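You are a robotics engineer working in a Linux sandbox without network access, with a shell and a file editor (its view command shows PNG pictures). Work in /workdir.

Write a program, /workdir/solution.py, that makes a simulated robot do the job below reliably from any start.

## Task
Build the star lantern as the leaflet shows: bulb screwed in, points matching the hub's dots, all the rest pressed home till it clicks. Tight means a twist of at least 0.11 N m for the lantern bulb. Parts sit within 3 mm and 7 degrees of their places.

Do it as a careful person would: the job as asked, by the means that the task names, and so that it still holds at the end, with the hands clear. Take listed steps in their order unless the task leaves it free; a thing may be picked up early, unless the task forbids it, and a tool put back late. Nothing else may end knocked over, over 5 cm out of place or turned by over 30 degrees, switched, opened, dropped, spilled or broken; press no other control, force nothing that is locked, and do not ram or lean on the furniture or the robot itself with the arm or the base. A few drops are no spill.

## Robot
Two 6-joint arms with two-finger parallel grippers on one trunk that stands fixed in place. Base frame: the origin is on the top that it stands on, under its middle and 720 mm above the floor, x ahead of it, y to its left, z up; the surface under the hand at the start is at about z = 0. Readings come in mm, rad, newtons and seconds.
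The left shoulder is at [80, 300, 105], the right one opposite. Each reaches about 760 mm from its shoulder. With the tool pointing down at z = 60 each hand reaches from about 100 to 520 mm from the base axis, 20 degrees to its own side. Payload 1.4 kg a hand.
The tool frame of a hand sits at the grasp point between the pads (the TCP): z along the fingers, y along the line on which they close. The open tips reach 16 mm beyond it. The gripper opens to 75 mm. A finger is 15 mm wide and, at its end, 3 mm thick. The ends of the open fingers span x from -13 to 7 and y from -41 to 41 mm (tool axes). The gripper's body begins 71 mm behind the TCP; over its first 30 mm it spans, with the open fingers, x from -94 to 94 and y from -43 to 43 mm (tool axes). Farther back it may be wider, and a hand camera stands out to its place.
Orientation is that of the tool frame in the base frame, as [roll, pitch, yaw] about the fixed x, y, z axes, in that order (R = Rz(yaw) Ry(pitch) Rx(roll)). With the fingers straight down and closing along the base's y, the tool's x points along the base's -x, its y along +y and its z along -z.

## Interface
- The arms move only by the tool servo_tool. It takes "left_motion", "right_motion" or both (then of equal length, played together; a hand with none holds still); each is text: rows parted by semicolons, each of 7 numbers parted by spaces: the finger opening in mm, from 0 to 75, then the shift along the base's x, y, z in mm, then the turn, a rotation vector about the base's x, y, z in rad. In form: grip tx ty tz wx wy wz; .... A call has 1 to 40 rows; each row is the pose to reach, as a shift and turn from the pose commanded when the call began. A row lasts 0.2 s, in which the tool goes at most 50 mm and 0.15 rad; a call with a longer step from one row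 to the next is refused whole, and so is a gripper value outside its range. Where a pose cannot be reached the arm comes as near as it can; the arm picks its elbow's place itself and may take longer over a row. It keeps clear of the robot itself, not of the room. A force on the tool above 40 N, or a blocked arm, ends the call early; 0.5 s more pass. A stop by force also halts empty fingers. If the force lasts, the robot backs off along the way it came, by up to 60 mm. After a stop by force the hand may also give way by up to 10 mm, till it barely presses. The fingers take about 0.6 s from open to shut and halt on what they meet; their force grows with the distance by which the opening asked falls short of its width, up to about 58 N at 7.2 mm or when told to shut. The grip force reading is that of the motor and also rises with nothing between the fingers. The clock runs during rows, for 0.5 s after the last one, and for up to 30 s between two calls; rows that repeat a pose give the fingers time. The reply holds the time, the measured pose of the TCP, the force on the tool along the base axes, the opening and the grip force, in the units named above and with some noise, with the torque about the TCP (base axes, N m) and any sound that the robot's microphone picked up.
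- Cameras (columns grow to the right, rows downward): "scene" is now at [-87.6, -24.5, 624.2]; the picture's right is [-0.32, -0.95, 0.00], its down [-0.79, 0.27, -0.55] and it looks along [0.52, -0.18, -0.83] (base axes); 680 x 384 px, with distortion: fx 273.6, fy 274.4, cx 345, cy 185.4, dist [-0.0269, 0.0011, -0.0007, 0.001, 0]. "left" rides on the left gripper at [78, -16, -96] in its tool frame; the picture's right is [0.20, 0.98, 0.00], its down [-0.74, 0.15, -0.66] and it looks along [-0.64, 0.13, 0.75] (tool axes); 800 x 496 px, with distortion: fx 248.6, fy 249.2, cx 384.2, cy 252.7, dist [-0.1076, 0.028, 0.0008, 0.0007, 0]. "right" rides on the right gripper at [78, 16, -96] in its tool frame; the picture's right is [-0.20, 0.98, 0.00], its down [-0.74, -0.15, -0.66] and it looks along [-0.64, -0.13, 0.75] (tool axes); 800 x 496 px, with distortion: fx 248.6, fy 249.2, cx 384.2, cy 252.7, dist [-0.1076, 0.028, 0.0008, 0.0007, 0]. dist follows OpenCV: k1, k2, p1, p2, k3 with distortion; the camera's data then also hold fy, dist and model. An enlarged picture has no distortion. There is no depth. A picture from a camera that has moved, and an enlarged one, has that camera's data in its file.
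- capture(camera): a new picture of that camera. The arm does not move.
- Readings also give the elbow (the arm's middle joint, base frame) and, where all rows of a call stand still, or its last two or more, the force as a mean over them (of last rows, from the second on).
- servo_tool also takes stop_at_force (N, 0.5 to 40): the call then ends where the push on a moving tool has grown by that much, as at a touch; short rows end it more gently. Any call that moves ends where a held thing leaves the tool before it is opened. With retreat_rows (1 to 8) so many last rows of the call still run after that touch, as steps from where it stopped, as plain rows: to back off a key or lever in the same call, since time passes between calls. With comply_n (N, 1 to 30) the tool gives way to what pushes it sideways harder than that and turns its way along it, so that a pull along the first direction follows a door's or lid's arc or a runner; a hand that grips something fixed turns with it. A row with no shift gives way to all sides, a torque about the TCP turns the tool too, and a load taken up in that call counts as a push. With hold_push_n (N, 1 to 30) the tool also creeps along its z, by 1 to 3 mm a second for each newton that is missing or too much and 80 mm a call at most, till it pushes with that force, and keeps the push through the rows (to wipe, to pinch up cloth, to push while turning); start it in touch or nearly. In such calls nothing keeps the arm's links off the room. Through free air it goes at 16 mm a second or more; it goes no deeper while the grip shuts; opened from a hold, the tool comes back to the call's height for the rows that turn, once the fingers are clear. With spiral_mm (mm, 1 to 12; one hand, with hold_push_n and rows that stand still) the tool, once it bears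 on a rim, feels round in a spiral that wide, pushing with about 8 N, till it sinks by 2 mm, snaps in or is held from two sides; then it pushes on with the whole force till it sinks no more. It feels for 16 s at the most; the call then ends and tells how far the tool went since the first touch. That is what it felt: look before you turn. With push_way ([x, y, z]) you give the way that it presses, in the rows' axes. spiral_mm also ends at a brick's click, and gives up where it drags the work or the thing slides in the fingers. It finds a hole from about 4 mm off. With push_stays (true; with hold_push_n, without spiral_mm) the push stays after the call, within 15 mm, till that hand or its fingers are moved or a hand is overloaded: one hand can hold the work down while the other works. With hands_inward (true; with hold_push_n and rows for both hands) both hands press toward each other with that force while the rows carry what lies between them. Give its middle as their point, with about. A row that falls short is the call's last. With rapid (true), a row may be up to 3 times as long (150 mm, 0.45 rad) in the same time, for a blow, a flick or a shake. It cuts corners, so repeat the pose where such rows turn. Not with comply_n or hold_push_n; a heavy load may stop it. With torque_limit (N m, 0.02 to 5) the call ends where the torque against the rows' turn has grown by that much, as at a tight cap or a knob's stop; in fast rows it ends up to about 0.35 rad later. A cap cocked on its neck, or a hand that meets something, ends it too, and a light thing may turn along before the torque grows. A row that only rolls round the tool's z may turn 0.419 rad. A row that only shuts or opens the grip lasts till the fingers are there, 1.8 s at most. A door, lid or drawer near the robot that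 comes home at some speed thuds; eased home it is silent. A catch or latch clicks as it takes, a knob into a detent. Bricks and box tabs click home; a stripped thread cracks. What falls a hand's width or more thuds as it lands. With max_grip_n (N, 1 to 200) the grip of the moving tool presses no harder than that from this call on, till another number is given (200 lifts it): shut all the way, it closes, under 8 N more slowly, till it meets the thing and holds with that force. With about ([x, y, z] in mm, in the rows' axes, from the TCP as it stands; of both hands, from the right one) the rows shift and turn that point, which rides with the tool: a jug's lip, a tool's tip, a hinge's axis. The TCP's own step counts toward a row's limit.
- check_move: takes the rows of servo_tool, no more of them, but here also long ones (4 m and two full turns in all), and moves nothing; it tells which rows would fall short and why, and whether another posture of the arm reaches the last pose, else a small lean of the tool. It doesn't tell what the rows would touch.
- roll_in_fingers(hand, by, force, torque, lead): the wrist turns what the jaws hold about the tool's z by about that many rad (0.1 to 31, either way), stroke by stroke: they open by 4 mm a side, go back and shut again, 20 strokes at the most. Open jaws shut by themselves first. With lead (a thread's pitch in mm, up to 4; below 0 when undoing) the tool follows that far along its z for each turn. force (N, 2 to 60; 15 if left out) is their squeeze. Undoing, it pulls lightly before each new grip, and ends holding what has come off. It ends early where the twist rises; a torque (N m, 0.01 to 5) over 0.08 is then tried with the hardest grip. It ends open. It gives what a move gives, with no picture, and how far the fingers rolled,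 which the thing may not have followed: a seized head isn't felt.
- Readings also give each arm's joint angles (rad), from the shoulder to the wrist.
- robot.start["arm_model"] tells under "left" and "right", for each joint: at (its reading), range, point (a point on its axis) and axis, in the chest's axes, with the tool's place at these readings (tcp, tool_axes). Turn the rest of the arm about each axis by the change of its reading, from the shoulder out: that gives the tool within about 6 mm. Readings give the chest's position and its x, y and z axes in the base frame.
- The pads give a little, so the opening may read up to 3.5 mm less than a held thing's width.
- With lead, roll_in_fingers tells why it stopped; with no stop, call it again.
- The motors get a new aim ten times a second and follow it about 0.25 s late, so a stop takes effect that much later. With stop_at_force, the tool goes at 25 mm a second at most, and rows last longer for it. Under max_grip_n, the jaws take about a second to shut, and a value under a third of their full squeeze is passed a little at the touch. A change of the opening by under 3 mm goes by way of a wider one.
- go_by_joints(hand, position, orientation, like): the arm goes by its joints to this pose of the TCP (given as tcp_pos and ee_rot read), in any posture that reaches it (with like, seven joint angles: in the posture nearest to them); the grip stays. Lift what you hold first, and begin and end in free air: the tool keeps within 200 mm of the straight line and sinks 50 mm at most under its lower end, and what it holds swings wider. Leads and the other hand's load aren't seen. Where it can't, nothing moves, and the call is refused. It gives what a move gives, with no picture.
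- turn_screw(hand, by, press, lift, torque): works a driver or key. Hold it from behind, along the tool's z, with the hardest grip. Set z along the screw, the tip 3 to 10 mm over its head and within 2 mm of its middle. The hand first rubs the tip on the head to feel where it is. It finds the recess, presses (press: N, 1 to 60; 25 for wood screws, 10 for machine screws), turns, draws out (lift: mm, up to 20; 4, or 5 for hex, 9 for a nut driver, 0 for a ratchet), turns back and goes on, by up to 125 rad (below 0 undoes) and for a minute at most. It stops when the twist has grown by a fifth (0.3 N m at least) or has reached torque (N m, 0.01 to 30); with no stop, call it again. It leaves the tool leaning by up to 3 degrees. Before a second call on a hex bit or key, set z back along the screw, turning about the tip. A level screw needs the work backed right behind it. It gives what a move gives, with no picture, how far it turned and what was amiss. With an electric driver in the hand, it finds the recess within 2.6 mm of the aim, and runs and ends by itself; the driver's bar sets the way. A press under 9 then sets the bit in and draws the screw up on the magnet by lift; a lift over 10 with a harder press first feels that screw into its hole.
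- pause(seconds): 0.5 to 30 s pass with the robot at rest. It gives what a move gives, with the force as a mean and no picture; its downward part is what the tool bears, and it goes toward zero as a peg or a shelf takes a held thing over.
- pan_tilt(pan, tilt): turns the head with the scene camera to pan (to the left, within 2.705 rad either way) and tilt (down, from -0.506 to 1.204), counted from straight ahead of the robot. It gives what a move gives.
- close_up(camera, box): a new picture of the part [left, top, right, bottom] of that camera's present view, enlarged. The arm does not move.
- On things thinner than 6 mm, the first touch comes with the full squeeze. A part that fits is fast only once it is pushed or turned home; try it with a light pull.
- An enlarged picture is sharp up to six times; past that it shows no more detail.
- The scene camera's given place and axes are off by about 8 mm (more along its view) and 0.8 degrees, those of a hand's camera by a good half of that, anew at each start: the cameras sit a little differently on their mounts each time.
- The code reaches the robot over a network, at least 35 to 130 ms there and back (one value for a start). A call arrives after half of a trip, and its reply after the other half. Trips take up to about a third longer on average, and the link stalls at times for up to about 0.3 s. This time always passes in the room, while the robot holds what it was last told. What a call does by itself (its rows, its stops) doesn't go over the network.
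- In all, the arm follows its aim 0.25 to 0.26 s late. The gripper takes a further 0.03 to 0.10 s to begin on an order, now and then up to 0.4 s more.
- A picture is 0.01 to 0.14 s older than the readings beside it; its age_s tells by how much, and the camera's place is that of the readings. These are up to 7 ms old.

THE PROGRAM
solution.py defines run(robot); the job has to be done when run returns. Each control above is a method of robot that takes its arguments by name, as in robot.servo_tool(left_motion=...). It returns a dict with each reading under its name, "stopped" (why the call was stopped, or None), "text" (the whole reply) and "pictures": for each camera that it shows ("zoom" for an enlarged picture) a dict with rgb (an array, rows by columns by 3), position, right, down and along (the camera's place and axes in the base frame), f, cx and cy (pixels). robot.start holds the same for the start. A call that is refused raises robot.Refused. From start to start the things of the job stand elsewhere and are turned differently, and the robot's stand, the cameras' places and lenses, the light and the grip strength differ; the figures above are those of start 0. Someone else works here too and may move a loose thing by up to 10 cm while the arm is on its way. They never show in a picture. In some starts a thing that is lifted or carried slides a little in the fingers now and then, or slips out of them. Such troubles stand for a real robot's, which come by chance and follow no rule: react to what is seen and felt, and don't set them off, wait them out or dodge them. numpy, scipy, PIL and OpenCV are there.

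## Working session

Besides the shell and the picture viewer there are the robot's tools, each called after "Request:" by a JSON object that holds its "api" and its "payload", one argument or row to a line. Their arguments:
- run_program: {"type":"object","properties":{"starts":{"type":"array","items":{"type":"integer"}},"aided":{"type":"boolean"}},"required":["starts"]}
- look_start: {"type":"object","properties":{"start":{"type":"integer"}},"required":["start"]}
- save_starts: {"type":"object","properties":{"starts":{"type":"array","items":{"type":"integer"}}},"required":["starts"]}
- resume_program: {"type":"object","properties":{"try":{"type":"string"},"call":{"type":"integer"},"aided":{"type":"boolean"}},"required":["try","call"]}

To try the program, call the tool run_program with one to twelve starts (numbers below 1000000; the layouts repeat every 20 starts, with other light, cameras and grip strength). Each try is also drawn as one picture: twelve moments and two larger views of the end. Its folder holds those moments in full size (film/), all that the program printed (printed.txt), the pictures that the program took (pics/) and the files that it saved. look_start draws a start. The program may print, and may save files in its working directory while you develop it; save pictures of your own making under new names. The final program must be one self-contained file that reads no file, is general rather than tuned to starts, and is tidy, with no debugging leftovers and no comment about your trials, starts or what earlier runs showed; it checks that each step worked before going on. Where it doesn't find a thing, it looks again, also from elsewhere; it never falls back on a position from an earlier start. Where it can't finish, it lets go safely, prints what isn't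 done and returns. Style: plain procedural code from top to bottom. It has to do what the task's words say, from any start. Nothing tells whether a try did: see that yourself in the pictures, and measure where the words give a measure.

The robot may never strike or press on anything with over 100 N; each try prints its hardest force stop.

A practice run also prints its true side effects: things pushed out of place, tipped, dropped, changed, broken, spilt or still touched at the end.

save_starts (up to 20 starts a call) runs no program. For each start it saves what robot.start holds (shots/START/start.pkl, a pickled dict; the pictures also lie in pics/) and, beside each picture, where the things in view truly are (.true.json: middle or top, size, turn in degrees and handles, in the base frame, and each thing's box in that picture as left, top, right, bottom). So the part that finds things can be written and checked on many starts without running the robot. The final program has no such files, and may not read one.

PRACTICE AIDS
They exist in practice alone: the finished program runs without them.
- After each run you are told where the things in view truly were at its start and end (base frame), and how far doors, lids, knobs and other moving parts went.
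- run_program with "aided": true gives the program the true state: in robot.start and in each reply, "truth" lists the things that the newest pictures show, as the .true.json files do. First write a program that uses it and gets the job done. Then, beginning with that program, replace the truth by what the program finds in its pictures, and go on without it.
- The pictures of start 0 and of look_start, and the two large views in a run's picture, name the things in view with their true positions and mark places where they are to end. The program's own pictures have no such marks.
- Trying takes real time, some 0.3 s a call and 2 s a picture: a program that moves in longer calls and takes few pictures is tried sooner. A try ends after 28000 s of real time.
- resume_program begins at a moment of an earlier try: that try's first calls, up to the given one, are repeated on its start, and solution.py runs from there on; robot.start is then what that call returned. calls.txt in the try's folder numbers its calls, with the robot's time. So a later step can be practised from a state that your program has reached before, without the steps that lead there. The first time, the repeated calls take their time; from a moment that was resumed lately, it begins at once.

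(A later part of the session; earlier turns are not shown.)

```bash
cd /workdir/dev; cat d_arm.py f_plan.py
```

```text
from b_kit import *
from c_vis import *
# ---------------------------------------------------------------- the arms

HANDS = ("left", "right")
MIRROR = {"left": -1, "right": 1}
LOWEST = np.array([-2.0, -1.0, 0.55, -1.535, 0.3, -2.059])
HIGHEST = np.array([2.0, 2.059, 3.0, 1.535, 2.84, 2.059])
UPPER_ARM, FOREARM, WRIST_LINK, ELBOW_BEND = 264.0, 252.24, 74.1, 0.2402
WRIST_TO_TOOL = np.array([44.0, 0.0, 166.2])
STIFFNESS = np.array([80.0, 80.0, 80.0, 10.0, 10.0, 10.0])
FRICTION_LAG = np.array([4.0, 13.0, 8.0, 8.0, 7.5, 5.0]) * 1e-3
DOWN = np.diag([-1.0, 1.0, -1.0, 1.0])


def shoulder(hand):
    return np.array([60.0, -300.0 * MIRROR[hand], 105.1])


def tool_at(hand, q):
    pitch = q[1] + q[2] + q[3]
    bends = np.array([q[1], q[1] + q[2] - ELBOW_BEND, pitch])
    links = np.array([UPPER_ARM, FOREARM, WRIST_LINK])
    q = np.degrees(q)
    return (shift(*shoulder(hand)) @ spin("z", q[0]) @ shift(20 + links @ np.sin(bends), 0, links @ np.cos(bends)) @
            spin("y", math.degrees(pitch)) @ spin("x", MIRROR[hand] * (q[4] - 90)) @ spin("z", MIRROR[hand] * q[5]) @
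            shift(*WRIST_TO_TOOL))


def joints_for(hand, T):
    """The joint angles that put the tool at T (one pose or many); not numbers beyond the arm's length."""
    x, y, z = (T[..., :3, 3] - T[..., :3, :3] @ WRIST_TO_TOOL - shoulder(hand)).T
    swing = np.arctan2(y, x)
    aside = np.cos(swing) * T[..., 1, :3].T - np.sin(swing) * T[..., 0, :3].T
    pitch = np.arctan2(np.cos(swing) * T[..., 0, 2] + np.sin(swing) * T[..., 1, 2], T[..., 2, 2]) % (2 * np.pi)
    out, up = np.hypot(x, y) - 20 - WRIST_LINK * np.sin(pitch), z - WRIST_LINK * np.cos(pitch)
    cosine = (out * out + up * up - UPPER_ARM ** 2 - FOREARM ** 2) / (2 * UPPER_ARM * FOREARM)
    elbow = np.arccos(np.where(np.abs(cosine) <= 1, cosine, np.nan))
    lift = np.arctan2(out, up) - np.arctan2(FOREARM * np.sin(elbow), UPPER_ARM + FOREARM * np.cos(elbow))
    return np.array([swing, lift, elbow + ELBOW_BEND, pitch - lift - elbow - ELBOW_BEND,
                     np.pi / 2 - MIRROR[hand] * np.arcsin(np.clip(aside[2], -1, 1)), MIRROR[hand] * np.arctan2(aside[0], aside[1])]).T


def joint_room(q):
    """How far the nearest joint is from its limit; below 0 where the arm can't get there."""
    return np.fmax(np.minimum(q - LOWEST, HIGHEST - q).min(-1), -1.0)


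def jacobian(hand, q, point):
    """How a point that rides with the tool (tool's frame) shifts, and the tool turns, per rad of each joint."""
    T = tool_at(hand, q)
    columns = []
    for step in np.eye(6) * 1e-5:
        U = tool_at(hand, q + step)
        W = U[:3, :3] @ T[:3, :3].T
        columns.append(np.r_[apply(U, point) - apply(T, point), W[2, 1], W[0, 2], W[1, 0]] / 1e-5)
    return np.array(columns).T


# ---------------------------------------------------------------- calibration
# One vector holds what differs from the readings: for each arm its joints' offsets, their sag under weight and its
# camera's seat; the scene camera's seat; and the hub's x, y and yaw. Every sight of the hub refines it.

OFFSET = {"left": slice(0, 6), "right": slice(16, 22)}
SAG = {"left": slice(6, 10), "right": slice(22, 26)}
SEAT = {"left": slice(10, 16), "right": slice(26, 32), "scene": slice(32, 38)}
HUB_PLACE = slice(38, 41)


def first_doubts():
    arm = np.r_[np.radians([1.5, 2, 2, 3, 3, 3]), np.radians([1, 1, 1.5, 1.5]), 5, 5, 6, np.radians([0.5] * 3)]
    return np.diag(np.r_[arm, arm, 6, 6, 10, np.radians([0.7] * 3), 30, 30, 0.1] ** 2)


def joint_errors(hand, q, cal):
    _, lift, elbow, wrist, side, _ = q.T
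    forearm, pitch = np.sin(lift + elbow - ELBOW_BEND), np.sin(lift + elbow + wrist)
    levers = np.array([np.sin(lift) + 0.7 * forearm + 0.3 * pitch, forearm + 0.4 * pitch, pitch, -np.cos(side)]).T
    return cal[OFFSET[hand]] + (cal[SAG[hand]] * levers) @ np.eye(6)[1:5]


def true_tool(hand, q, cal):
    return tool_at(hand, q + joint_errors(hand, q, cal))


def true_joints(hand, T, cal):
    """The readings at which the tool truly is at T."""
    q = joints_for(hand, T)
    return q - joint_errors(hand, q - cal[OFFSET[hand]], cal)


def hub_pose(cal):
    x, y, yaw = cal[HUB_PLACE]
    return shift(x, y, BOARD_TOP) @ spin("z", math.degrees(yaw))


def camera_pose(view, cal):
    seat = frame(cal[SEAT[view["camera"]]][:3], cal[SEAT[view["camera"]]][3:])
    if view["camera"] == "scene":
        return view["given"] @ seat
    return true_tool(view["camera"], view["joints"], cal) @ view["mount"] @ seat


def learn(job, view, expected, seen, known, play):
    """Refines the calibration by a pose that was seen in a view. expected gives that pose for a calibration, known is
    the picture's information, and play tells whether the joints' backlash lies in between."""
    def miss(cal):
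        off = inv(seen) @ expected(cal)
        return np.r_[off[:3, 3], turn_of(off)]

    cal = job["cal"]
    for _ in range(2):
        here = miss(cal)
        J = np.array([(miss(cal + step) - here) / 1e-5 for step in np.eye(len(cal)) * 1e-5]).T
        noise = np.linalg.inv(known + spread(50, 30)) + np.linalg.inv(spread(0.3, 0.1))
        if play:
            noise += J[:, OFFSET[view["camera"]]] @ J[:, OFFSET[view["camera"]]].T * 0.003 ** 2
        gain = job["doubts"] @ J.T @ np.linalg.inv(J @ job["doubts"] @ J.T + noise)
        cal = job["cal"] - gain @ (here + J @ (job["cal"] - cal))
    job["cal"], job["doubts"] = cal, job["doubts"] - gain @ J @ job["doubts"]
    view["pose"] = camera_pose(view, cal)


def learn_from_hub(job, view, seen, known):
    learn(job, view, lambda cal: inv(camera_pose(view, cal)) @ hub_pose(cal), seen, known, view["camera"] != "scene")


# ---------------------------------------------------------------- moving

def read_pose(reading, hand):
    T = shift(*reading[hand + "_tcp_pos"])
    T[:3, :3] = Rotation.from_euler("xyz", reading[hand + "_ee_rot"]).as_matrix()
    return T


def joints(job, hand):
    return joints_for(hand, read_pose(job["reading"], hand))


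def tool(job, hand):
    return true_tool(hand, joints(job, hand), job["cal"])


def gap(job, hand):
    return job["reading"][hand + "_finger_gap"]


def listen(job, reply):
    job["clicks"] += any(line.startswith("heard") and ("snap" in line or "click" in line) for line in reply["text"].splitlines())
    dbg_reading(job, reply)
    return reply


def take_reading(job, reading):
    job["reading"] = listen(job, reading)
    return reading


def play_rows(job, hand, aims, grip=None, **options):
    """Commands a row of joint aims, and tells whether it ran to its end. The commanded pose is kept as its lead over
    the readings."""
    arm = job[hand]
    grips = np.broadcast_to(np.clip(arm["grip"] if grip is None else grip, 0, 75), len(aims))
    before = joints(job, hand)
    origin = tool_at(hand, before + arm["lead"])
    rows = []
    for aim, opening in zip(aims, grips):
        T = tool_at(hand, aim)
        rows.append(" ".join("%.4f" % v for v in (opening, *(T[:3, 3] - origin[:3, 3]), *turn_of(T @ inv(origin)))))
    try:
        reading = take_reading(job, job["robot"].servo_tool(**{hand + "_motion": ";".join(rows)}, **options))
    except job["robot"].Refused:
        dbg_note("REFUSED", rows)
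        return False
    whole = not reading["stopped"] and "out of reach" not in reading["text"]
    arm["grip"] = float(grips[-1])
    arm["lead"] = aims[-1] - joints(job, hand) if whole else np.zeros(6)
    return whole


def play_path(job, hand, aims, grip=None):
    """Commands any number of joint aims, in calls that turn the tool by less than half a turn."""
    poses = [tool_at(hand, q) for q in aims]
    turn = sum(norm(turn_of(b @ inv(a))) for a, b in zip(poses, poses[1:]))
    pieces = np.array_split(aims, math.ceil(len(aims) / (40 if turn < 2.7 else 20)))
    return all(play_rows(job, hand, piece, grip) for piece in pieces)


def glide(job, hand, path, grip=None, mm=45.0, rad=0.13, ease=True):
    """Moves through free air along a path of joint angles, each joint led by what its friction holds it back."""
    arm = job[hand]
    start = joints(job, hand)
    fine = np.vstack([np.linspace(a, b, 2 + int(np.abs(b - a).max() / 0.02))[1:] for a, b in zip([start, *path], path)])
    leads, lead, last = [], np.clip(arm["lead"], -1.3 * FRICTION_LAG, 1.3 * FRICTION_LAG), start
    for q in fine:
        lead = np.where(np.abs(q - last) > 2e-4 + 0.04 * np.abs(q - last).max(), np.sign(q - last) * FRICTION_LAG, lead)
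        leads.append(lead)
        last = q
    aims = np.vstack([start + arm["lead"], fine + leads])
    poses = np.array([tool_at(hand, q) for q in aims])
    turns = np.arccos(np.clip((np.einsum("ijk,ijk->i", poses[1:, :3, :3], poses[:-1, :3, :3]) - 1) / 2, -1, 1))
    paces = [np.linalg.norm(np.diff(poses[:, :3, 3], axis=0), axis=1) / mm, turns / rad, np.abs(np.diff(aims, axis=0)).max(1) / 0.16]
    clock = np.r_[0, np.cumsum(np.max(paces, 0) + 1e-9)]
    ticks = np.linspace(0, clock[-1], 1 + math.ceil(clock[-1]))[1:]
    if ease and clock[-1] > 0.5:
        ticks = np.r_[ticks[:-1], clock[-1] - 0.25 * ticks[0], clock[-1]]
    if not play_path(job, hand, np.array([np.interp(ticks, clock, aims[:, j]) for j in range(6)]).T, grip):
        return False
    went = joints(job, hand) - start
    trust = np.where(np.abs(went) > 0.06, 0.6, 0.2 * (np.abs(went) > 0.003))
    arm["lead"] = np.clip(arm["lead"] + trust * (leads[-1] - arm["lead"]), -2.5 * FRICTION_LAG, 2.5 * FRICTION_LAG)
    return True


def line_to(job, hand, T):
    """Joint angles along the straight way from the tool's true pose to T; None if the arm can't follow it."""
    now = tool(job, hand)
    way, turn = T[:3, 3] - now[:3, 3], turn_of(T @ inv(now))
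    path = [true_joints(hand, shift(*way * k) @ turned(now, turn * k, now[:3, 3]), job["cal"])
            for k in np.linspace(0, 1, 2 + int(norm(way) / 15 + norm(turn) / 0.1))[1:]]
    return path if min(map(joint_room, path)) > min(0.01, joint_room(joints(job, hand)) - 0.01) else None


def bear_on(job, hand, steps, point):
    """Moves in touch with the work. Each step gives the tool's pose, the force that a point of it (tool's frame) is to
    put on the work, and the rows that it takes. The soft joints are led by the torque of that force."""
    aims, last = [joints(job, hand) + job[hand]["lead"]], joints(job, hand)
    lag = np.clip(job[hand]["lead"], -FRICTION_LAG, FRICTION_LAG)
    for T, force, rows in steps:
        q = true_joints(hand, T, job["cal"])
        if joint_room(q) < 0.005:
            return False
        lag = np.where(np.abs(q - last) > 0.001, np.sign(q - last) * FRICTION_LAG, lag)
        aim = q + lag + jacobian(hand, q, point)[:3].T @ force / 1000 / STIFFNESS
        step = inv(tool_at(hand, aims[-1])) @ tool_at(hand, aim)
        aims += list(np.linspace(aims[-1], aim, 1 + max(rows, math.ceil(norm(step[:3, 3]) / 35), math.ceil(norm(turn_of(step)) / 0.125)))[1:])
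        last = q
    return play_path(job, hand, np.array(aims[1:]))


def set_grip(job, hand, opening, **options):
    return any(play_rows(job, hand, [joints(job, hand) + job[hand]["lead"]], opening, **options) for _ in range(3))


# ---------------------------------------------------------------- looking

def given_pose(picture):
    pose = np.eye(4)
    pose[:3] = np.c_[picture["right"], picture["down"], picture["along"], picture["position"]]
    return frame(pose[:3, 3], turn_of(pose))


def camera_now(job, camera):
    """A view without a picture: where the camera is at present."""
    view = dict(camera=camera, given=job["scene_pose"])
    if camera != "scene":
        view.update(joints=joints(job, camera), mount=job[camera]["mount"])
    view["pose"] = camera_pose(view, job["cal"])
    return view


def enlarge(job, camera, low, high):
    """A view of this box of the camera's picture, at most six times enlarged; taken again if the arm was still swaying."""
    size = np.array(job["robot"].start["pictures"][camera]["rgb"].shape[1::-1])
    low, high = np.maximum(low, 0), np.minimum(high, size)
    if (high - low < 8).any():
        return None
    half = np.maximum(high - low, size / 6) / 2
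    middle = np.clip((low + high) / 2, half, size - half)
    box = [int(v) for v in (*np.ceil(middle - half), *np.floor(middle + half))]
    for _ in range(4):
        picture = listen(job, job["robot"].close_up(camera=camera, box=box))["pictures"]["zoom"]
        if camera == "scene":
            job["scene_pose"] = given_pose(picture)
        if camera == "scene" or math.dist(picture["position"], (read_pose(job["reading"], camera) @ job[camera]["mount"])[:3, 3]) < 2.2:
            break
        dbg_skip(picture)
        take_reading(job, job["robot"].pause(seconds=0.8))
    view = dict(camera_now(job, camera), **make_view(picture))
    dbg_view(job, view, picture)
    return view


def look(job, camera, points, margin):
    """An enlarged view that holds the points (base frame) with a margin in mm; None if they are out of sight."""
    lens = job["robot"].start["pictures"][camera]
    local = apply(inv(camera_now(job, camera)["pose"]), np.reshape(points, (-1, 3)))
    local = local[local[:, 2] > 15]
    if not len(local):
        return None
    flat = local[:, :2] / local[:, 2:]
    flat = np.vstack([flat + s * margin / local[:, 2:] for s in (-1, 1)])
    r2 = np.minimum((flat ** 2).sum(1, keepdims=True), 3)
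    place = flat * (1 + lens["dist"][0] * r2 + lens["dist"][1] * r2 ** 2) * lens["f"] + [lens["cx"], lens["cy"]]
    return enlarge(job, camera, place.min(0), place.max(0))


def scene_view(job, place, width):
    """Turns the head to a place and takes a view that is about so many mm wide there."""
    lens = job["robot"].start["pictures"]["scene"]
    x, y, z = sight = np.asarray(place, float) - [lens["position"][0], 0, lens["position"][2]]
    take_reading(job, job["robot"].pan_tilt(pan=math.atan2(y, x), tilt=min(1.2, math.atan2(-z, math.hypot(x, y)))))
    half = np.array([0.5, 0.283]) * lens["f"] * width / norm(sight)
    return enlarge(job, "scene", [lens["cx"], lens["cy"]] - half, [lens["cx"], lens["cy"]] + half)
from e_find import *
# ---------------------------------------------------------------- grasps

def finger_back(z):
    return np.interp(z, [-71, -58, -40, -12, 16], [-88, -75, -51, -26.5, -5])


def fan(kind, centre, width, depth, floor, pitches, steepest, axes=np.eye(4), leans=(), cost=0.0, slack=8, aside=0.0, axis=None):
    """Grasps that close on one pair of faces, or across a round axis, pitched about the closing line. The tips pass the
    centre by depth. Those pitched by steepest at most may mount the part, and keep above floor. Grasps with the same
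    key hold the part alike; the part follows a lean, and the shift aside, as the pads close. They open by slack a side."""
    grasps = []
    for side in (0,) if kind in ROUND else (0, 180):
        for pitch in pitches:
            hold = shift(*centre) @ axes @ spin("z", side) @ spin("y", pitch) @ DOWN @ shift(-1, 0, depth - 16)
            final = abs(pitch) <= steepest
< truncated lines 321-378 >
...SH[kind], seat) for kind, seat in STEPS))


@functools.lru_cache(maxsize=None)
def gripper_points(hand, width, opening, margin):
    """Points on the gripper, grown by a margin, and in the space that its fingers sweep between two openings."""
    def span(a, b, step):
        return np.linspace(a, b, 2 + int((b - a) / step))

    points = []
    for z in (16, 11, 5, -3, -12, -22, -33, -45, -58):
        more = margin + 0.04 * (16 - z)
        thick = np.interp(z, [-58, -40, -12, 16], [27, 16.9, 6.3, 2.2])
        points += [(x, s * y, z) for x in span(finger_back(z) - more, 7 + more, 9) for s in (-1, 1)
                   for y in span(width / 2 + 1, opening / 2 + thick + more, 9)]
    more = margin + 1
    side = max(43, opening / 2 + 27) + more
    points += [(x, y, z) for x in span(-94 - more, 10 + more, 15) for y in span(-side, side, 15) for z in (-71 + more, -105)]
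    points += [(x, 16 * MIRROR[hand] + y, z) for x, z in ((35, -90), (62, -100), (78, -93), (94 + more, -82 + more), (112 + more, -100), (80, -135))
               for y in (-25 - more, 0, 25 + more)]
    points += [(-44 + 45 * math.cos(a), 45 * math.sin(a), z) for a in np.arange(8) * math.pi / 4 for z in (-130, -200)]
    return np.array(points)


def arm_points(hand, q):
    """Points round the elbow, the forearm and the wrist."""
    bends = np.array([q[1], q[1] + q[2] - ELBOW_BEND, q[1] + q[2] + q[3]])
    links = np.array([UPPER_ARM, FOREARM, WRIST_LINK])
    elbow, forearm_end, wrist = np.c_[20 + np.cumsum(links * np.sin(bends)), np.zeros(3), np.cumsum(links * np.cos(bends))]
    chain = np.array([elbow, (elbow + forearm_end) / 2, forearm_end, wrist])
    return apply(shift(*shoulder(hand)) @ spin("z", math.degrees(q[0])), (chain[:, None] + GIRTH).reshape(-1, 3))


def height_map(job, hand, but=None, more=()):
    """The height of whatever a hand has to keep above, cell by cell."""
    H = hub_pose(job["cal"])
    patches = []
    for mesh, U in placed_meshes(job, but) + [(BOARD, H), *more]:
        corners = apply(U, mesh["points"])[mesh["quads"]]
        patches += zip(corners[:, :, 2].max(1), corners)

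    def block(x0, x1, y0, y1, top, T=H):
        patches.append((top, apply(T, [[x0, y0, 0], [x1, y0, 0], [x1, y1, 0], [x0, y1, 0]])))

    def column(T, r, top):
        patches.append((top, apply(T, [[r * math.cos(a), r * math.sin(a), 0] for a in np.arange(12) * math.pi / 6])))

    for k in range(20):
        block(LEAFLET[0] + 4.8 * k, FAR_WALL, *LEAFLET[1:], 13.3 * (k + 1))
    for inset, top in ((0, 25), (25, 50), (50, 75)):
        block(SHIRT[0] + inset, FAR_WALL, SHIRT[1] + inset / 2, SHIRT[2] - inset / 2, top)
    block(FAR_WALL, 1500, -1500, 1500, TALL)
    block(-1500, 1500, -1500, -SIDE_WALL, TALL)
    block(-1500, 1500, SIDE_WALL + 100, 1500, TALL)
    column(shift(5), 66, 40)
    column(shift(-5), 50, TALL)
    for arm in HANDS:
        at = shift(*shoulder(arm))
        block(-36, 36, -101, 101, 6, at)
        column(at, 45, 150)
        if arm != hand and "parking" in job[arm]:
            block(-110, 300, -85, 85, TALL, at @ spin("z", math.degrees(job[arm]["parking"][0])))
    heights = np.zeros((1000, 700), np.float32)
    for top, corners in sorted(patches, key=lambda patch: patch[0]):
        cv2.fillConvexPoly(heights, np.round((corners[:, :2] - CORNER) / CELL * 8).astype(np.int32), float(top), shift=3)
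    return heights


def clearance(heights, points):
    column, row = np.clip(np.round((points[:, :2] - CORNER) / CELL).astype(int), 0, [699, 999]).T
    return float((points[:, 2] - heights[row, column]).min())


def off_upper_arm(hand, q, points):
    """The least distance of points from the arm's own upper link."""
    out = np.array([math.cos(q[0]), math.sin(q[0]), 0])
    along = out * math.sin(q[1]) + [0, 0, math.cos(q[1])]
    relative = points - shoulder(hand) - 20 * out
    return float(np.linalg.norm(relative - np.clip(relative @ along, 0, UPPER_ARM)[:, None] * along, axis=1).min())


def reach_costs(job, hand, poses, widths):
    """How awkward it is for an arm to bring its fingers to each pose, round things of these widths (without end where
    it can't), and the poses, raised a little where the tips would touch the ground."""
    lean = np.degrees(np.arccos(np.clip(-poses[:, 2, 2], -1, 1)))
    tips = np.stack([poses[:, :3] @ [x, 0, 16, 1] + s * (widths[:, None] / 2 + 5) * poses[:, :3, 1] for x in (-5, 7) for s in (-1, 1)])
    lift = np.maximum(0.0, 1.5 - (tips[..., 2] - ground_at(job, tips)).min(0))
    poses = poses.copy()
    poses[:, 2, 3] += lift
    room = np.minimum(*(joint_room(true_joints(hand, shift(z=z) @ poses, job["cal"])) + z / 1000 for z in (0, 30)))
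    costs = 4 * np.maximum(0.0, 1 - room / 0.3) + 4 * np.maximum(0.0, 1 - room / 0.12) + 0.5 * lift ** 2 + lean / 30 + (lean / 30) ** 2
    off_base = np.linalg.norm(poses[:, :3] @ [-30, 0, -63, 1] - shoulder(hand) + 42 * np.array([1, 0, 1]), axis=1) - 177
    costs += 10 * np.maximum(0.0, 1 - off_base / 25) ** 2
    for arm, U in job["failures"]:
        costs += 5 * (arm == hand) * (np.linalg.norm((U - poses)[:, :3] * [40, 40, 40, 1], axis=(1, 2)) < 25)
    return np.where((lean < 75) & (lift < 4) & (room > 0.05) & (off_base > -8), costs, np.inf), poses


def room_cost(job, hand, T, grasp, heights):
    """What it costs that the gripper is hemmed in at T, and how wide it may open there."""
    q = true_joints(hand, T, job["cal"])
    if clearance(heights, arm_points(hand, q)) > 0:
        for cost, slack, margin in ((0, 8, 5), (1.5, 5, 2.5), (4, 3, 1)):
            opening = min(75.0, grasp["width"] + 2 * min(slack, grasp["slack"]))
            points = apply(T, gripper_points(hand, grasp["width"], opening, margin))
            if clearance(heights, points) > 0 and off_upper_arm(hand, q, points) > 36:
                return cost, opening
    return math.inf, None


def best_grasps(job, kind, pose, maps, mounting=False):
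    """For each hand and way to hold the part at this pose: the cheapest grasp."""
    table = {}
    grasps = GRASPS[kind]
    own = np.array([math.inf if mounting and (grasp["lean"] or not grasp["final"]) else grasp["cost"] for grasp in grasps])
    for hand in HANDS:
        costs, goals = reach_costs(job, hand, pose @ TOOLS[kind], np.array([grasp["width"] for grasp in grasps]))
        costs += own
        for i in np.argsort(costs)[:np.isfinite(costs).sum()]:
            key = hand, grasps[i]["key"]
            best = table[key]["cost"] if key in table else math.inf
            if costs[i] < best:
                more, opening = room_cost(job, hand, goals[i], grasps[i], maps[hand])
                if costs[i] + more < best:
                    table[key] = dict(grasps[i], hand=hand, cost=costs[i] + more, goal=goals[i], opening=opening, part=pose)
    return table


def resting_places(job, part):
    """Poses on free, flat spots beside the lantern where a part may be put down to be taken anew."""
    kind = part["kind"]
    heights = np.minimum(*(height_map(job, hand, part, [(LANTERN, hub_pose(job["cal"]))]) for hand in HANDS))
    free = []
    reach = int((min(RADIUS[kind], 45) + 18) / CELL)
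    for x in range(170, 540, 20):
        for y in range(-500, 501, 20):
            column, row = ((np.array([x, y]) - CORNER) / CELL).astype(int)
            patch = heights[row - reach:row + reach, column - reach:column + reach]
            if np.ptp(patch) < 1 and patch.max() < 10 and math.dist((x, abs(y)), shoulder("left")[:2]) > 180:
                free.append((x, y, float(patch.max())))
    spots = []
    for wish in ((300, 0), (200, 0), (400, 0), (300, -130), (300, 130), (380, -300), (380, 300), (480, -150), (480, 150), (330, -480)):
        left = [spot for spot in free if all(math.dist(spot, other) > 50 for other in spots)]
        spots += [min(left, key=lambda spot: math.dist(spot[:2], wish))] if left else []
    attitudes = [] if kind == "bulb" else [np.eye(4)]
    if kind in ("bulb", "battery") and part["pose"][2, 2] < 0.5:
        attitudes.append(spin("y", 90))
    if kind == "tassel":
        roll = math.degrees(math.atan2(part["pose"][2, 1], part["pose"][2, 2]))
        attitudes = [spin("y", -5) @ spin("x", math.copysign(step, roll)) for step in (0, 14, 63, 125) if step < abs(roll) + 10]
    poses = [shift(*spot) @ spin("z", yaw) @ resting(kind, attitude) for spot in spots for attitude in attitudes
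             for yaw in ([0] if kind in ROUND and attitude[2, 2] > 0.5 else range(0, 360, 30))]
    return [pose for pose in poses if norm((pose - part["pose"])[:3, 3]) > 30 or norm(turn_of(pose @ inv(part["pose"]))) > 0.45]


def plan(job, part, seat, aside=False):
    """The next grasp on a loose part, and where to take the part: to its seat or, if no one grasp serves for both or it
    is only to be put aside, to a resting place on the way. None if there is no way."""
    kind = part["kind"]
    maps = {hand: height_map(job, hand, part) for hand in HANDS}
    picks = best_grasps(job, kind, settled(job, part), maps)
    direct = {key: (put["cost"], put, True) for key, put in best_grasps(job, kind, hub_pose(job["cal"]) @ seat, maps, True).items()}
    by_rest = {}

    def cheapest(table, *onwards):
        return min(((table[key]["cost"] + onward[key][0], key, onward[key]) for onward in onwards for key in table if key in onward),
                   default=(math.inf, None, None), key=lambda way: way[0])

    if picks and (aside or cheapest(picks, direct)[0] > 8):
        tables = [best_grasps(job, kind, pose, maps) for pose in resting_places(job, part)]
        for table in tables * 3:
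            rest = min(cheapest(table, direct, by_rest)[0], 100 if aside else math.inf) + 5
            for key, put in table.items():
                if not put["lean"] and put["cost"] + rest < by_rest.get(key, [math.inf])[0]:
                    by_rest[key] = put["cost"] + rest, put, False
    cost, key, onward = cheapest(picks, by_rest, {} if aside else direct)
    return key and dict(cost=cost, part=part, pick=picks[key], put=onward[1], mounts=onward[2])


def plan_push(job, part):
    """The push after which a point is easiest to grip: the hand, the tool's first pose in the point's frame and its way.
    None if no push is worth it."""
    kind, pose = part["kind"], settled(job, part)
    maps = {hand: height_map(job, hand, part) for hand in HANDS}
    shut = dict(width=0, slack=0)

    def grip_cost(pose):
        return min((grasp["cost"] for grasp in best_grasps(job, kind, pose, maps).values()), default=math.inf)

    def highest_under(pose):
        points = apply(pose, MESH[kind]["points"] * [1.1, 1.1, 1]) * [1, 1, 0]
        return min(-clearance(heights, points) for heights in maps.values())

    least, best = grip_cost(pose) - 8, None
    for face, length, motion in PUSHES if least > 5 else ():
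        way = unit((pose @ face)[:3, 0] * [1, 1, 0]) * (length + 14)
        stages = [pose @ frame(motion[:3, 3] * k, turn_of(motion) * k) for k in (0.25, 0.5, 0.75, 1)]
        if max(map(highest_under, stages)) > min(highest_under(pose), BOARD_TOP) + 2:
            continue
        then = grip_cost(settled(job, dict(part, pose=stages[-1]))) + length / 40
        for hand in HANDS if then < least else ():
            tools = [shift(*way * k) @ pose @ face @ PUSHERS for k in (0, 0.33, 0.67, 1)]
            costs = np.max([reach_costs(job, hand, poses, np.zeros(len(PUSHERS)))[0] for poses in tools], 0)
            costs += then + 4 * (1 - np.abs(PUSHERS[:, 0, 1]))
            rooms = [height_map(job, hand)] + [maps[hand]] * 3
            for i in np.argsort(costs)[:(costs < least).sum()]:
                cost = costs[i] + max(room_cost(job, hand, poses[i], shut, heights)[0] for poses, heights in zip(tools, rooms))
                if cost < least:
                    least, best = cost, (hand, face @ PUSHERS[i], way)
    dbg_note("PUSH", kind, round(least, 1), best and (best[0], best[1][:3, 3].round(), best[1][2, :3].round(2), best[2].round()))
    return best


def in_the_way(job, part, kind, seat):
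    """Whether a loose part lies so near a seat that it would hinder the work there or be shut in."""
    footprint = np.ones((500, 500), np.uint8)
    for corners in apply(seat, MESH[kind]["points"])[MESH[kind]["quads"]]:
        cv2.fillConvexPoly(footprint, np.round(corners[:, :2] + 250).astype(np.int32), 0)
    points = apply(inv(hub_pose(job["cal"])) @ part["pose"], MESH[part["kind"]]["points"])
    column, row = np.clip(np.round(points[:, :2] + 250).astype(int), 0, 499).T
    return cv2.distanceTransform(footprint, cv2.DIST_L2, 3)[row, column].min() < 10


def raised(job, hand, T, height):
    """T lifted by as much of the height as the arm can reach."""
    for lift in np.linspace(height, 0, 8):
        if joint_room(true_joints(hand, shift(z=lift) @ T, job["cal"])) > 0.03:
            break
    return shift(z=lift) @ T


def route(job, hand, goal, heights, load=np.zeros((0, 3))):
    """Joint angles along a free way to the goal (joint angles): straight, or higher up, or by the folded posture."""
    cal, start = job["cal"], joints(job, hand)
    opening = 5.0 * math.ceil(max(gap(job, hand), job[hand]["grip"]) / 5)

    def above(q, height):
        T = true_tool(hand, q, cal)
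        top = raised(job, hand, T, max(0.0, height - T[2, 3]))[2, 3] - T[2, 3]
        return [q] + [true_joints(hand, shift(z=z) @ T, cal) for z in np.linspace(0, top, 5)[1:] if top > 1]

    def off_trunk(q):
        return np.r_[MIRROR[hand] * min(MIRROR[hand] * q[0], 0.8), q[1:]]

    def worst(path, margin):
        points = np.vstack([gripper_points(hand, opening, opening, margin), load])
        fine = np.vstack([np.linspace(a, b, 2 + int(np.abs(b - a).max() / 0.05)) for a, b in zip(path, path[1:])])
        return min(clearance(heights, np.vstack([apply(true_tool(hand, q, cal), points), arm_points(hand, q)])) for q in fine)

    for margin, least in ((10, -1), (1, min(0.0, worst([start, start], 1)) - 1)):
        ways = []
        for height, detour in ((0, 0), (90, 0), (115, 0), (145, 0), (115, 1), (145, 1), (115, 2), (145, 2), (180, 0), (180, 2)):
            up, down = above(start, height), above(goal, height)[::-1]
            a, b = off_trunk(up[-1]), off_trunk(down[0])
            between = [[], [a, b], [a, np.r_[a[0], FOLDED[1:5], a[5]], np.r_[b[0], FOLDED[1:5], b[5]], b]][detour]
            ways.append((worst([up[-1], *between, down[0]], margin) + 0.1 * detour, up[1:] + between + down))
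            if ways[-1][0] > 12:
                break
        room, path = max(ways, key=lambda way: way[0])
        if room > least:
            return path
    return None


def choose_parking(job, hand):
    """The folded posture, swung as far outward as the room allows."""
    heights = height_map(job, hand)
    for swing in np.arange(1.2, -0.5, -0.1):
        q = FOLDED + [-MIRROR[hand] * swing, 0, 0, 0, 0, 0]
        if clearance(heights, apply(tool_at(hand, q), gripper_points(hand, 75, 75, 40))) > 0:
            break
    return q
```

```bash
cd /workdir/dev; sed -n 1,80p f_plan.py; cat h_main.py hooks.py
```

```text
from e_find import *
# ---------------------------------------------------------------- grasps

def finger_back(z):
    return np.interp(z, [-71, -58, -40, -12, 16], [-88, -75, -51, -26.5, -5])


def fan(kind, centre, width, depth, floor, pitches, steepest, axes=np.eye(4), leans=(), cost=0.0, slack=8, aside=0.0, axis=None):
    """Grasps that close on one pair of faces, or across a round axis, pitched about the closing line. The tips pass the
    centre by depth. Those pitched by steepest at most may mount the part, and keep above floor. Grasps with the same
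    key hold the part alike; the part follows a lean, and the shift aside, as the pads close. They open by slack a side."""
    grasps = []
    for side in (0,) if kind in ROUND else (0, 180):
        for pitch in pitches:
            hold = shift(*centre) @ axes @ spin("z", side) @ spin("y", pitch) @ DOWN @ shift(-1, 0, depth - 16)
            final = abs(pitch) <= steepest
            if final:
                hold = shift(z=max(0.0, floor - apply(hold, [[-5, 0, 16], [7, 0, 16]])[:, 2].min())) @ hold
            x, y, z = apply(inv(hold), MESH[kind]["points"]).T
            if ((abs(y) - width / 2 > 1.5) & (abs(y) - width / 2 < slack + 6) & (z < 15.7) & (x < 8) & (x > finger_back(z))).any():
                continue
            for turn in range(0, 360, 15) if kind in ROUND else [0]:
                for lean in (0, *leans, *(-lean for lean in leans)):
                    pose = spin("z", turn) @ hold
                    grasps.append(dict(key=(width, round(math.degrees(turn_of(axes).sum())), side, pitch), hold=pose, width=width,
                                       final=final, lean=lean, slack=slack, axis=UP if kind in ROUND else axis,
                                       tool=shift(aside) @ turned(pose, axes[:3, 0] * math.radians(lean), centre),
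                                       centre=apply(inv(pose), centre), cost=cost + (lean / 8) ** 2))
    return grasps


def eye_grasps(kind, pitches, cost):
    """Grasps on the square eye with one finger over its stem. Their pitch rolls the part about its length."""
    return [grasp for pitch in pitches
            for grasp in fan(kind, (0, 0, 5), 13.7, 0.7 - abs(pitch) / 28, 0, [pitch], 36, spin("z", 90), cost=cost, slack=5, aside=-2)]


def skirt_grasps():
    """Grasps round the tassel's skirt, which serve to move and to roll it."""
    return [grasp for roll in range(-165, 181, 15)
            for grasp in fan("tassel", (48, 0, -4.3), 22.4, 3.5, 0, (0, -25, 25, -50, 50), -1, spin("x", roll), axis=np.eye(3)[0])]


def point_grasps(kind):
    """Grasps across the broad end; the steepest ones, which fetch a point from afar, hold it by its front corners."""
    return (fan(kind, (5.5, 0, 10), 54, 4.5, 5.5, (0, -12, 12, -24, 24, -33, 33, -40, 40), 25, leans=(6, 12)) +
            fan(kind, (11.5, 0, 11), 54, 4.5, 0, (-38, -43, -46), -1, leans=(6, 12), cost=2))


GRASPS = {kind: point_grasps(kind) for kind in ("red point", "yellow point", "green point")}
GRASPS["bulb"] = fan("bulb", (0, 0, 21), 18, 5, 14, (0, -15, 15, -30, 30, -50, 50, -90, 90, -70, 70), 50)
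GRASPS["battery"] = fan("battery", (0, 0, 22), 12, 4, 16, (0, -15, 15, -30, 30, -50, 50, -90, 90, -70, 70), 50)
GRASPS["ring"] = fan("ring", (0, 0, 13), 71.2, 6, 6, (0, -15, 15, -30, 30), 30)
GRASPS["dome"] = fan("dome", (0, 0, 51.5), 17.4, 4.5, 47, (0, -15, 15, -30, 30), 30)
GRASPS["loop"] = (fan("loop", (0, 0, 6.5), 13.7, 2.5, 3.8, (0, -15, 15, -30, 30), 30, leans=(8,)) +
                  eye_grasps("loop", (0, -15, 15, -30, 30), 12))
GRASPS["tassel"] = (fan("tassel", (0, 0, 6.5), 13.7, 2.5, 3.4, range(-36, 37, 12), 36, leans=(8, 16)) +
                    eye_grasps("tassel", range(-54, 55, 9), 4) + skirt_grasps())
TOOLS = {kind: np.array([grasp["tool"] for grasp in grasps]) for kind, grasps in GRASPS.items()}

# Pushes with shut fingers, for a point that lies where it can't be gripped: the face (x into it), the length of the push,
# and how the point is likely to move. Those near the tip swing it round its broad end.
PUSHES = [(face, length, shift(*face[:3, 0] * length)) for length in (40, 80)
          for face in (shift(-17.5, 0, 6), shift(73.7, 0, 7) @ spin("z", 180), *(shift(33, -20 * s, 7) @ spin("z", 110 * s) for s in (-1, 1)))]
PUSHES += [(shift(58, -11 * s, 7) @ spin("z", 122 * s), 45, shift(8, 3 * s) @ spin("z", 40 * s) @ shift(-8)) for s in (-1, 1)]
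PUSHERS = np.array([shift(-14) @ spin("z", yaw) @ spin("y", pitch) @ spin("x", lean) @ DOWN @ shift(-1, 0, -16)
                    for yaw in range(0, 360, 30) for pitch in (0, -20, 20, -33, 33, -42, 42) for lean in (0, -15, 15, -30, 30)])

# ---------------------------------------------------------------- room to move

CELL, CORNER, TALL = 2.0, np.array([-400.0, -1000.0]), 2000.0
FOLDED = np.array([0.0, -0.25, 1.75, 1.35, math.pi / 2, 0.0])
GIRTH = np.array([[58 * math.cos(a), 58 * math.sin(a), 0] for a in np.arange(8) * math.pi / 4] + [[0, 0, -58]])
LANTERN = join(*(moved(MESH[kind], seat) for kind, seat in STEPS))


@functools.lru_cache(maxsize=None)
def gripper_points(hand, width, opening, margin):
    """Points on the gripper, grown by a margin, and in the space that its fingers sweep between two openings."""
    def span(a, b, step):
from g2_mount import *
# ---------------------------------------------------------------- the job

def loose_parts(job, kind=None):
    return [part for part in job["parts"] if part["state"] == "loose" and kind in (None, part["kind"])]


def distance(part, other):
    """The gap between two loose parts."""
    a, b = [apply(one["pose"], MESH[one["kind"]]["points"]) for one in (part, other)]
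    return math.inf if part is other else np.linalg.norm(a[:, None] - b, axis=2).min()


def look_closer(job, part):
    """Has the nearer hand look at a part for which there seems to be no way."""
    place = middle_of(part["kind"], part["pose"])
    hand = min(HANDS, key=lambda arm: norm(place - shoulder(arm)))
    part["looks"] = part.get("looks", 0) + 1
    if call_on(job, hand) and travel(job, hand, viewpoint(job, hand, place, 35 * (-1) ** part["looks"], 10, 30)):
        sight_loose(job, hand, part)


def next_move(job, kind, seat):
    """The plan for what has to be moved next: a part that is in the way, else one of the kind for the seat, else a
    neighbour that keeps the fingers from it."""
    own = loose_parts(job, kind)
    hindering = [part for part in loose_parts(job) if in_the_way(job, part, kind, seat)]
    if len(hindering) == 1 and hindering[0]["kind"] == kind:
        own, hindering = hindering, []
    for part in hindering:
        way = plan(job, part, dict(STEPS)[part["kind"]], aside=True)
        if way:
            return way
    way = min(filter(None, (plan(job, part, seat) for part in own)), key=lambda way: way["cost"], default=None)
    if way or not all(part.get("looks") for part in own):
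        return way
    apart = [(min(distance(part, other) for part in own), other) for other in loose_parts(job) if other["kind"] != kind or len(own) > 1]
    neighbours = [other for mm, other in sorted(apart, key=lambda pair: pair[0]) if mm < 40]
    return next(filter(None, (plan(job, other, dict(STEPS)[other["kind"]], aside=True) for other in neighbours)), None)


def fit_step(job, kind, seat):
    """Does one step of the leaflet."""
    for _ in range(20):
        if not loose_parts(job, kind) and not search(job, [kind]) and not loose_parts(job, kind):
            return False
        way = next_move(job, kind, seat)
        awkward = "point" in kind and (way is None or way["pick"]["cost"] > 13)
        if awkward and any(push(job, part) for part in loose_parts(job, kind)):
            continue
        if way is None:
            dbg_note("NO PLAN", kind, [(middle_of(kind, part["pose"]).round(), part["pose"][2, :3].round(2)) for part in loose_parts(job, kind)])
            if min(part.get("looks", 0) for part in loose_parts(job, kind)) > 1:
                return False
            for part in loose_parts(job, kind):
                look_closer(job, part)
            continue
        part, pick, put = way["part"], way["pick"], way["put"]
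        dbg_note("PLAN", part["kind"], pick["hand"], pick["key"], pick["lean"], "%.1f" % way["cost"], way["mounts"], put["part"][:3, 3].round(), put["part"][2, :3].round(1))
        if not take(job, part, pick):
            continue
        symmetry = put["hold"] @ inv(pick["hold"])
        if not way["mounts"]:
            put_down(job, part, put, put["part"] @ symmetry)
        elif mount(job, part, put, seat @ symmetry):
            part.update(state="mounted", pose=seat, seat=seat)
            return kind != "bulb" or any(screw_in(job) for _ in range(3))
        if part["state"] == "jammed":
            return False
        if held_part(job, pick["hand"]):
            put_back(job, part)
    return False


def begin(robot):
    start = robot.start
    job = dict(robot=robot, reading=start, clicks=0, cal=np.zeros(41), doubts=first_doubts(), hub_found=False, parts=[],
               failures=[], mirages=[], scene_pose=given_pose(start["pictures"]["scene"]))
    for hand in HANDS:
        job[hand] = dict(grip=min(75.0, gap(job, hand)), lead=np.zeros(6), seen=False,
                         mount=inv(read_pose(start, hand)) @ given_pose(start["pictures"][hand]))
    return job


def prepare(job):
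    if not find_hub(job):
        return "the hub was not found"
    look_round(job, KEY_COLOUR, ((-120, -200), (-120, 230), (-100, -480)))
    parking = {hand: choose_parking(job, hand) for hand in HANDS}
    for hand in HANDS:
        travel(job, hand, parking[hand])
    for hand in HANDS:
        job[hand]["parking"] = parking[hand]
    for hand in HANDS:
        before = hub_pose(job["cal"])
        if not calibrate(job, hand):
            return "the %s hand's camera did not find the hub" % hand
        for part in job["parts"]:
            part["pose"] = hub_pose(job["cal"]) @ inv(before) @ part["pose"]
    search(job, KEY_COLOUR)
    return None


def build(job):
    """Does the leaflet's steps in their order, and tells what is not done."""
    trouble = prepare(job)
    if trouble:
        return trouble
    for number, (kind, seat) in enumerate(STEPS):
        if not fit_step(job, kind, seat):
            return "still to be fitted: " + ", ".join(kind for kind, _ in STEPS[number:])
    return None


def run(robot):
    job = begin(robot)
    try:
        trouble = build(job)
    except robot.Refused as refusal:
        trouble = "the robot refused a call (%s)" % refusal
    for hand in HANDS:
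        if held_part(job, hand):
            put_back(job, held_part(job, hand))
        if "parking" in job[hand]:
            park(job, hand)
    print("Not done: " + trouble if trouble else "The lantern is built.")
import os, pickle, time, traceback
np.set_printoptions(suppress=True, linewidth=200)
DBG = dict(n=0, calls=0, view=None, im=None, t0=time.time(), views=[], job=None, truth=None)
STD = ("time", "stops so far", "left_", "right_", "left joints allow", "right joints allow", "chest", "head pan", "truth")
def dbg_note(*a):
    job = DBG["job"]
    with open("log.txt", "a") as f:
        print("[%d %.0fs p%d]" % (DBG["calls"], job["reading"]["time"] if job else 0, DBG["n"]), *a, file=f)
def dbg_reading(job, reading):
    DBG["job"] = job
    if "left_ft_force" not in reading:
        if "heard" in reading["text"]: dbg_note("TEXT(zoom)", reading["text"][:400])
        return
    extra = [l for l in reading["text"].splitlines() if l.strip() and not l.startswith(STD)]
    if extra or reading.get("stopped"):
        dbg_note("TEXT", reading.get("stopped"), " | ".join(extra)[:400], reading["left_ft_force"], reading["right_ft_force"])
def dbg_flush():
    if DBG["im"] is not None:
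        os.makedirs("ov", exist_ok=True)
        im = DBG["im"]
        if DBG["last"] is not None:
            for mesh, T, covers, q in DBG["last"].values():
                L = outline(DBG["view"], mesh, T, covers, count=300)
                for u in pixels(DBG["view"], apply(T, L["spots"])):
                    cv2.circle(im, tuple(int(round(v * 8)) for v in u), 8, (255, 255, 0) if q > .4 else (0, 0, 255), -1, cv2.LINE_AA, 3)
        cv2.imwrite("ov/%03d.jpg" % DBG["n"], im, [cv2.IMWRITE_JPEG_QUALITY, 85])
        DBG["im"] = None
def dbg_view(job, view, picture):
    dbg_flush()
    DBG.update(job=job, n=DBG["n"] + 1, view=view, im=view["rgb"][..., ::-1].copy(), last={})
    DBG["views"].append(dict({k: v for k, v in view.items() if k not in ("rgb", "tone", "maps")}, n=DBG["n"], calls=DBG["calls"], truth=DBG["truth"], state=pickle.dumps(dbg_state(job))))
def dbg_skip(picture):
    DBG["views"].append(dict(n=-1, camera="scene")); dbg_note("SWAY")
def dbg_state(job):
    return {k: ({a: b for a, b in v.items() if a not in ("pictures", "arm_model", "truth")} if k == "reading" else v) for k, v in job.items() if k != "robot"}
def dbg_fit(view, mesh, T, covers, quality):
    if view is DBG["view"]:
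        key = len(mesh["points"])
        if key not in DBG["last"] or DBG["last"][key][3] < quality:
            DBG["last"][key] = mesh, T, [(m, inv(view["pose"]) @ U) for m, U in covers], quality
def dbg_save():
    pickle.dump(DBG["views"], open("views.pkl", "wb"))
def dbg_checkpoint(job, tag):
    dbg_note("CHECKPOINT", tag, "real %.0f" % (time.time() - DBG["t0"]))
    pickle.dump(dict(dbg_state(job), lens={c: dict(p, rgb=np.zeros(p["rgb"].shape[:2] + (0,), np.uint8)) for c, p in job["robot"].start["pictures"].items()}), open("state_%d.pkl" % DBG["calls"], "wb"))
    dbg_save()
class Counting:
    def __init__(s, robot):
        s._r = robot; s.start = robot.start; s.Refused = robot.Refused
    def __getattr__(s, name):
        def call(**k):
            DBG["calls"] += 1
            r = getattr(s._r, name)(**k)
            if "truth" in r: DBG["truth"] = r["truth"]
            return r
        return call
NAME = {'red star point':'red point','yellow star point':'yellow point','green star point':'green point','lantern bulb':'bulb','short battery':'battery','locking ring':'ring','lantern dome':'dome','tassel':'tassel','hanging loop':'loop'}
def tbulb():
    t = [t for t in DBG["truth"] or [] if "bulb" in t["name"]]
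    return (t[0]["centre"], t[0]["yaw"], t[0]["tilt"]) if t else None
def dbg_state_of(job, part, tag, *more):
    kind = part["kind"]
    off, turn = off_seat(job, part)
    way = more[0] if more else true_seat(job, part)[:3, 0]
    dbg_note("  >>", kind, tag, np.array([off @ way, off @ np.cross(UP, way), off[2] - JOINT[kind][0]]).round(1), turn.round(1), *(np.round(m, 2) for m in more))
def dbg_stock(job):
    for part in job["parts"]:
        dbg_note("STOCK", part["kind"], middle_of(part["kind"], pose_of(job, part)).round(), pose_of(job, part)[2, :3].round(2))
    dbg_note("MISSING", [k for k in KEY_COLOUR if missing(job, k) > 0])
_prepare = prepare
def prepare(job):
    r = _prepare(job); dbg_stock(job); return r
_fit_step = fit_step
def fit_step(job, kind, seat):
    dbg_checkpoint(job, kind)
    t = job["reading"]["time"]
    ok = _fit_step(job, kind, seat)
    dbg_note("STEP", kind, ok, "%.0fs" % (job["reading"]["time"] - t))
    if not ok: print("FAILED", kind)
    return ok or kind == "tassel"
_run = run
def run(robot):
    try:
        robot = Counting(robot)
        (dev_run if "dev_run" in globals() else _run)(robot)
    except Exception:
        dbg_note(traceback.format_exc()); print(traceback.format_exc()[-600:])
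    dbg_flush(); dbg_save(); dbg_note("END real %.0f" % (time.time() - DBG["t0"]))
```

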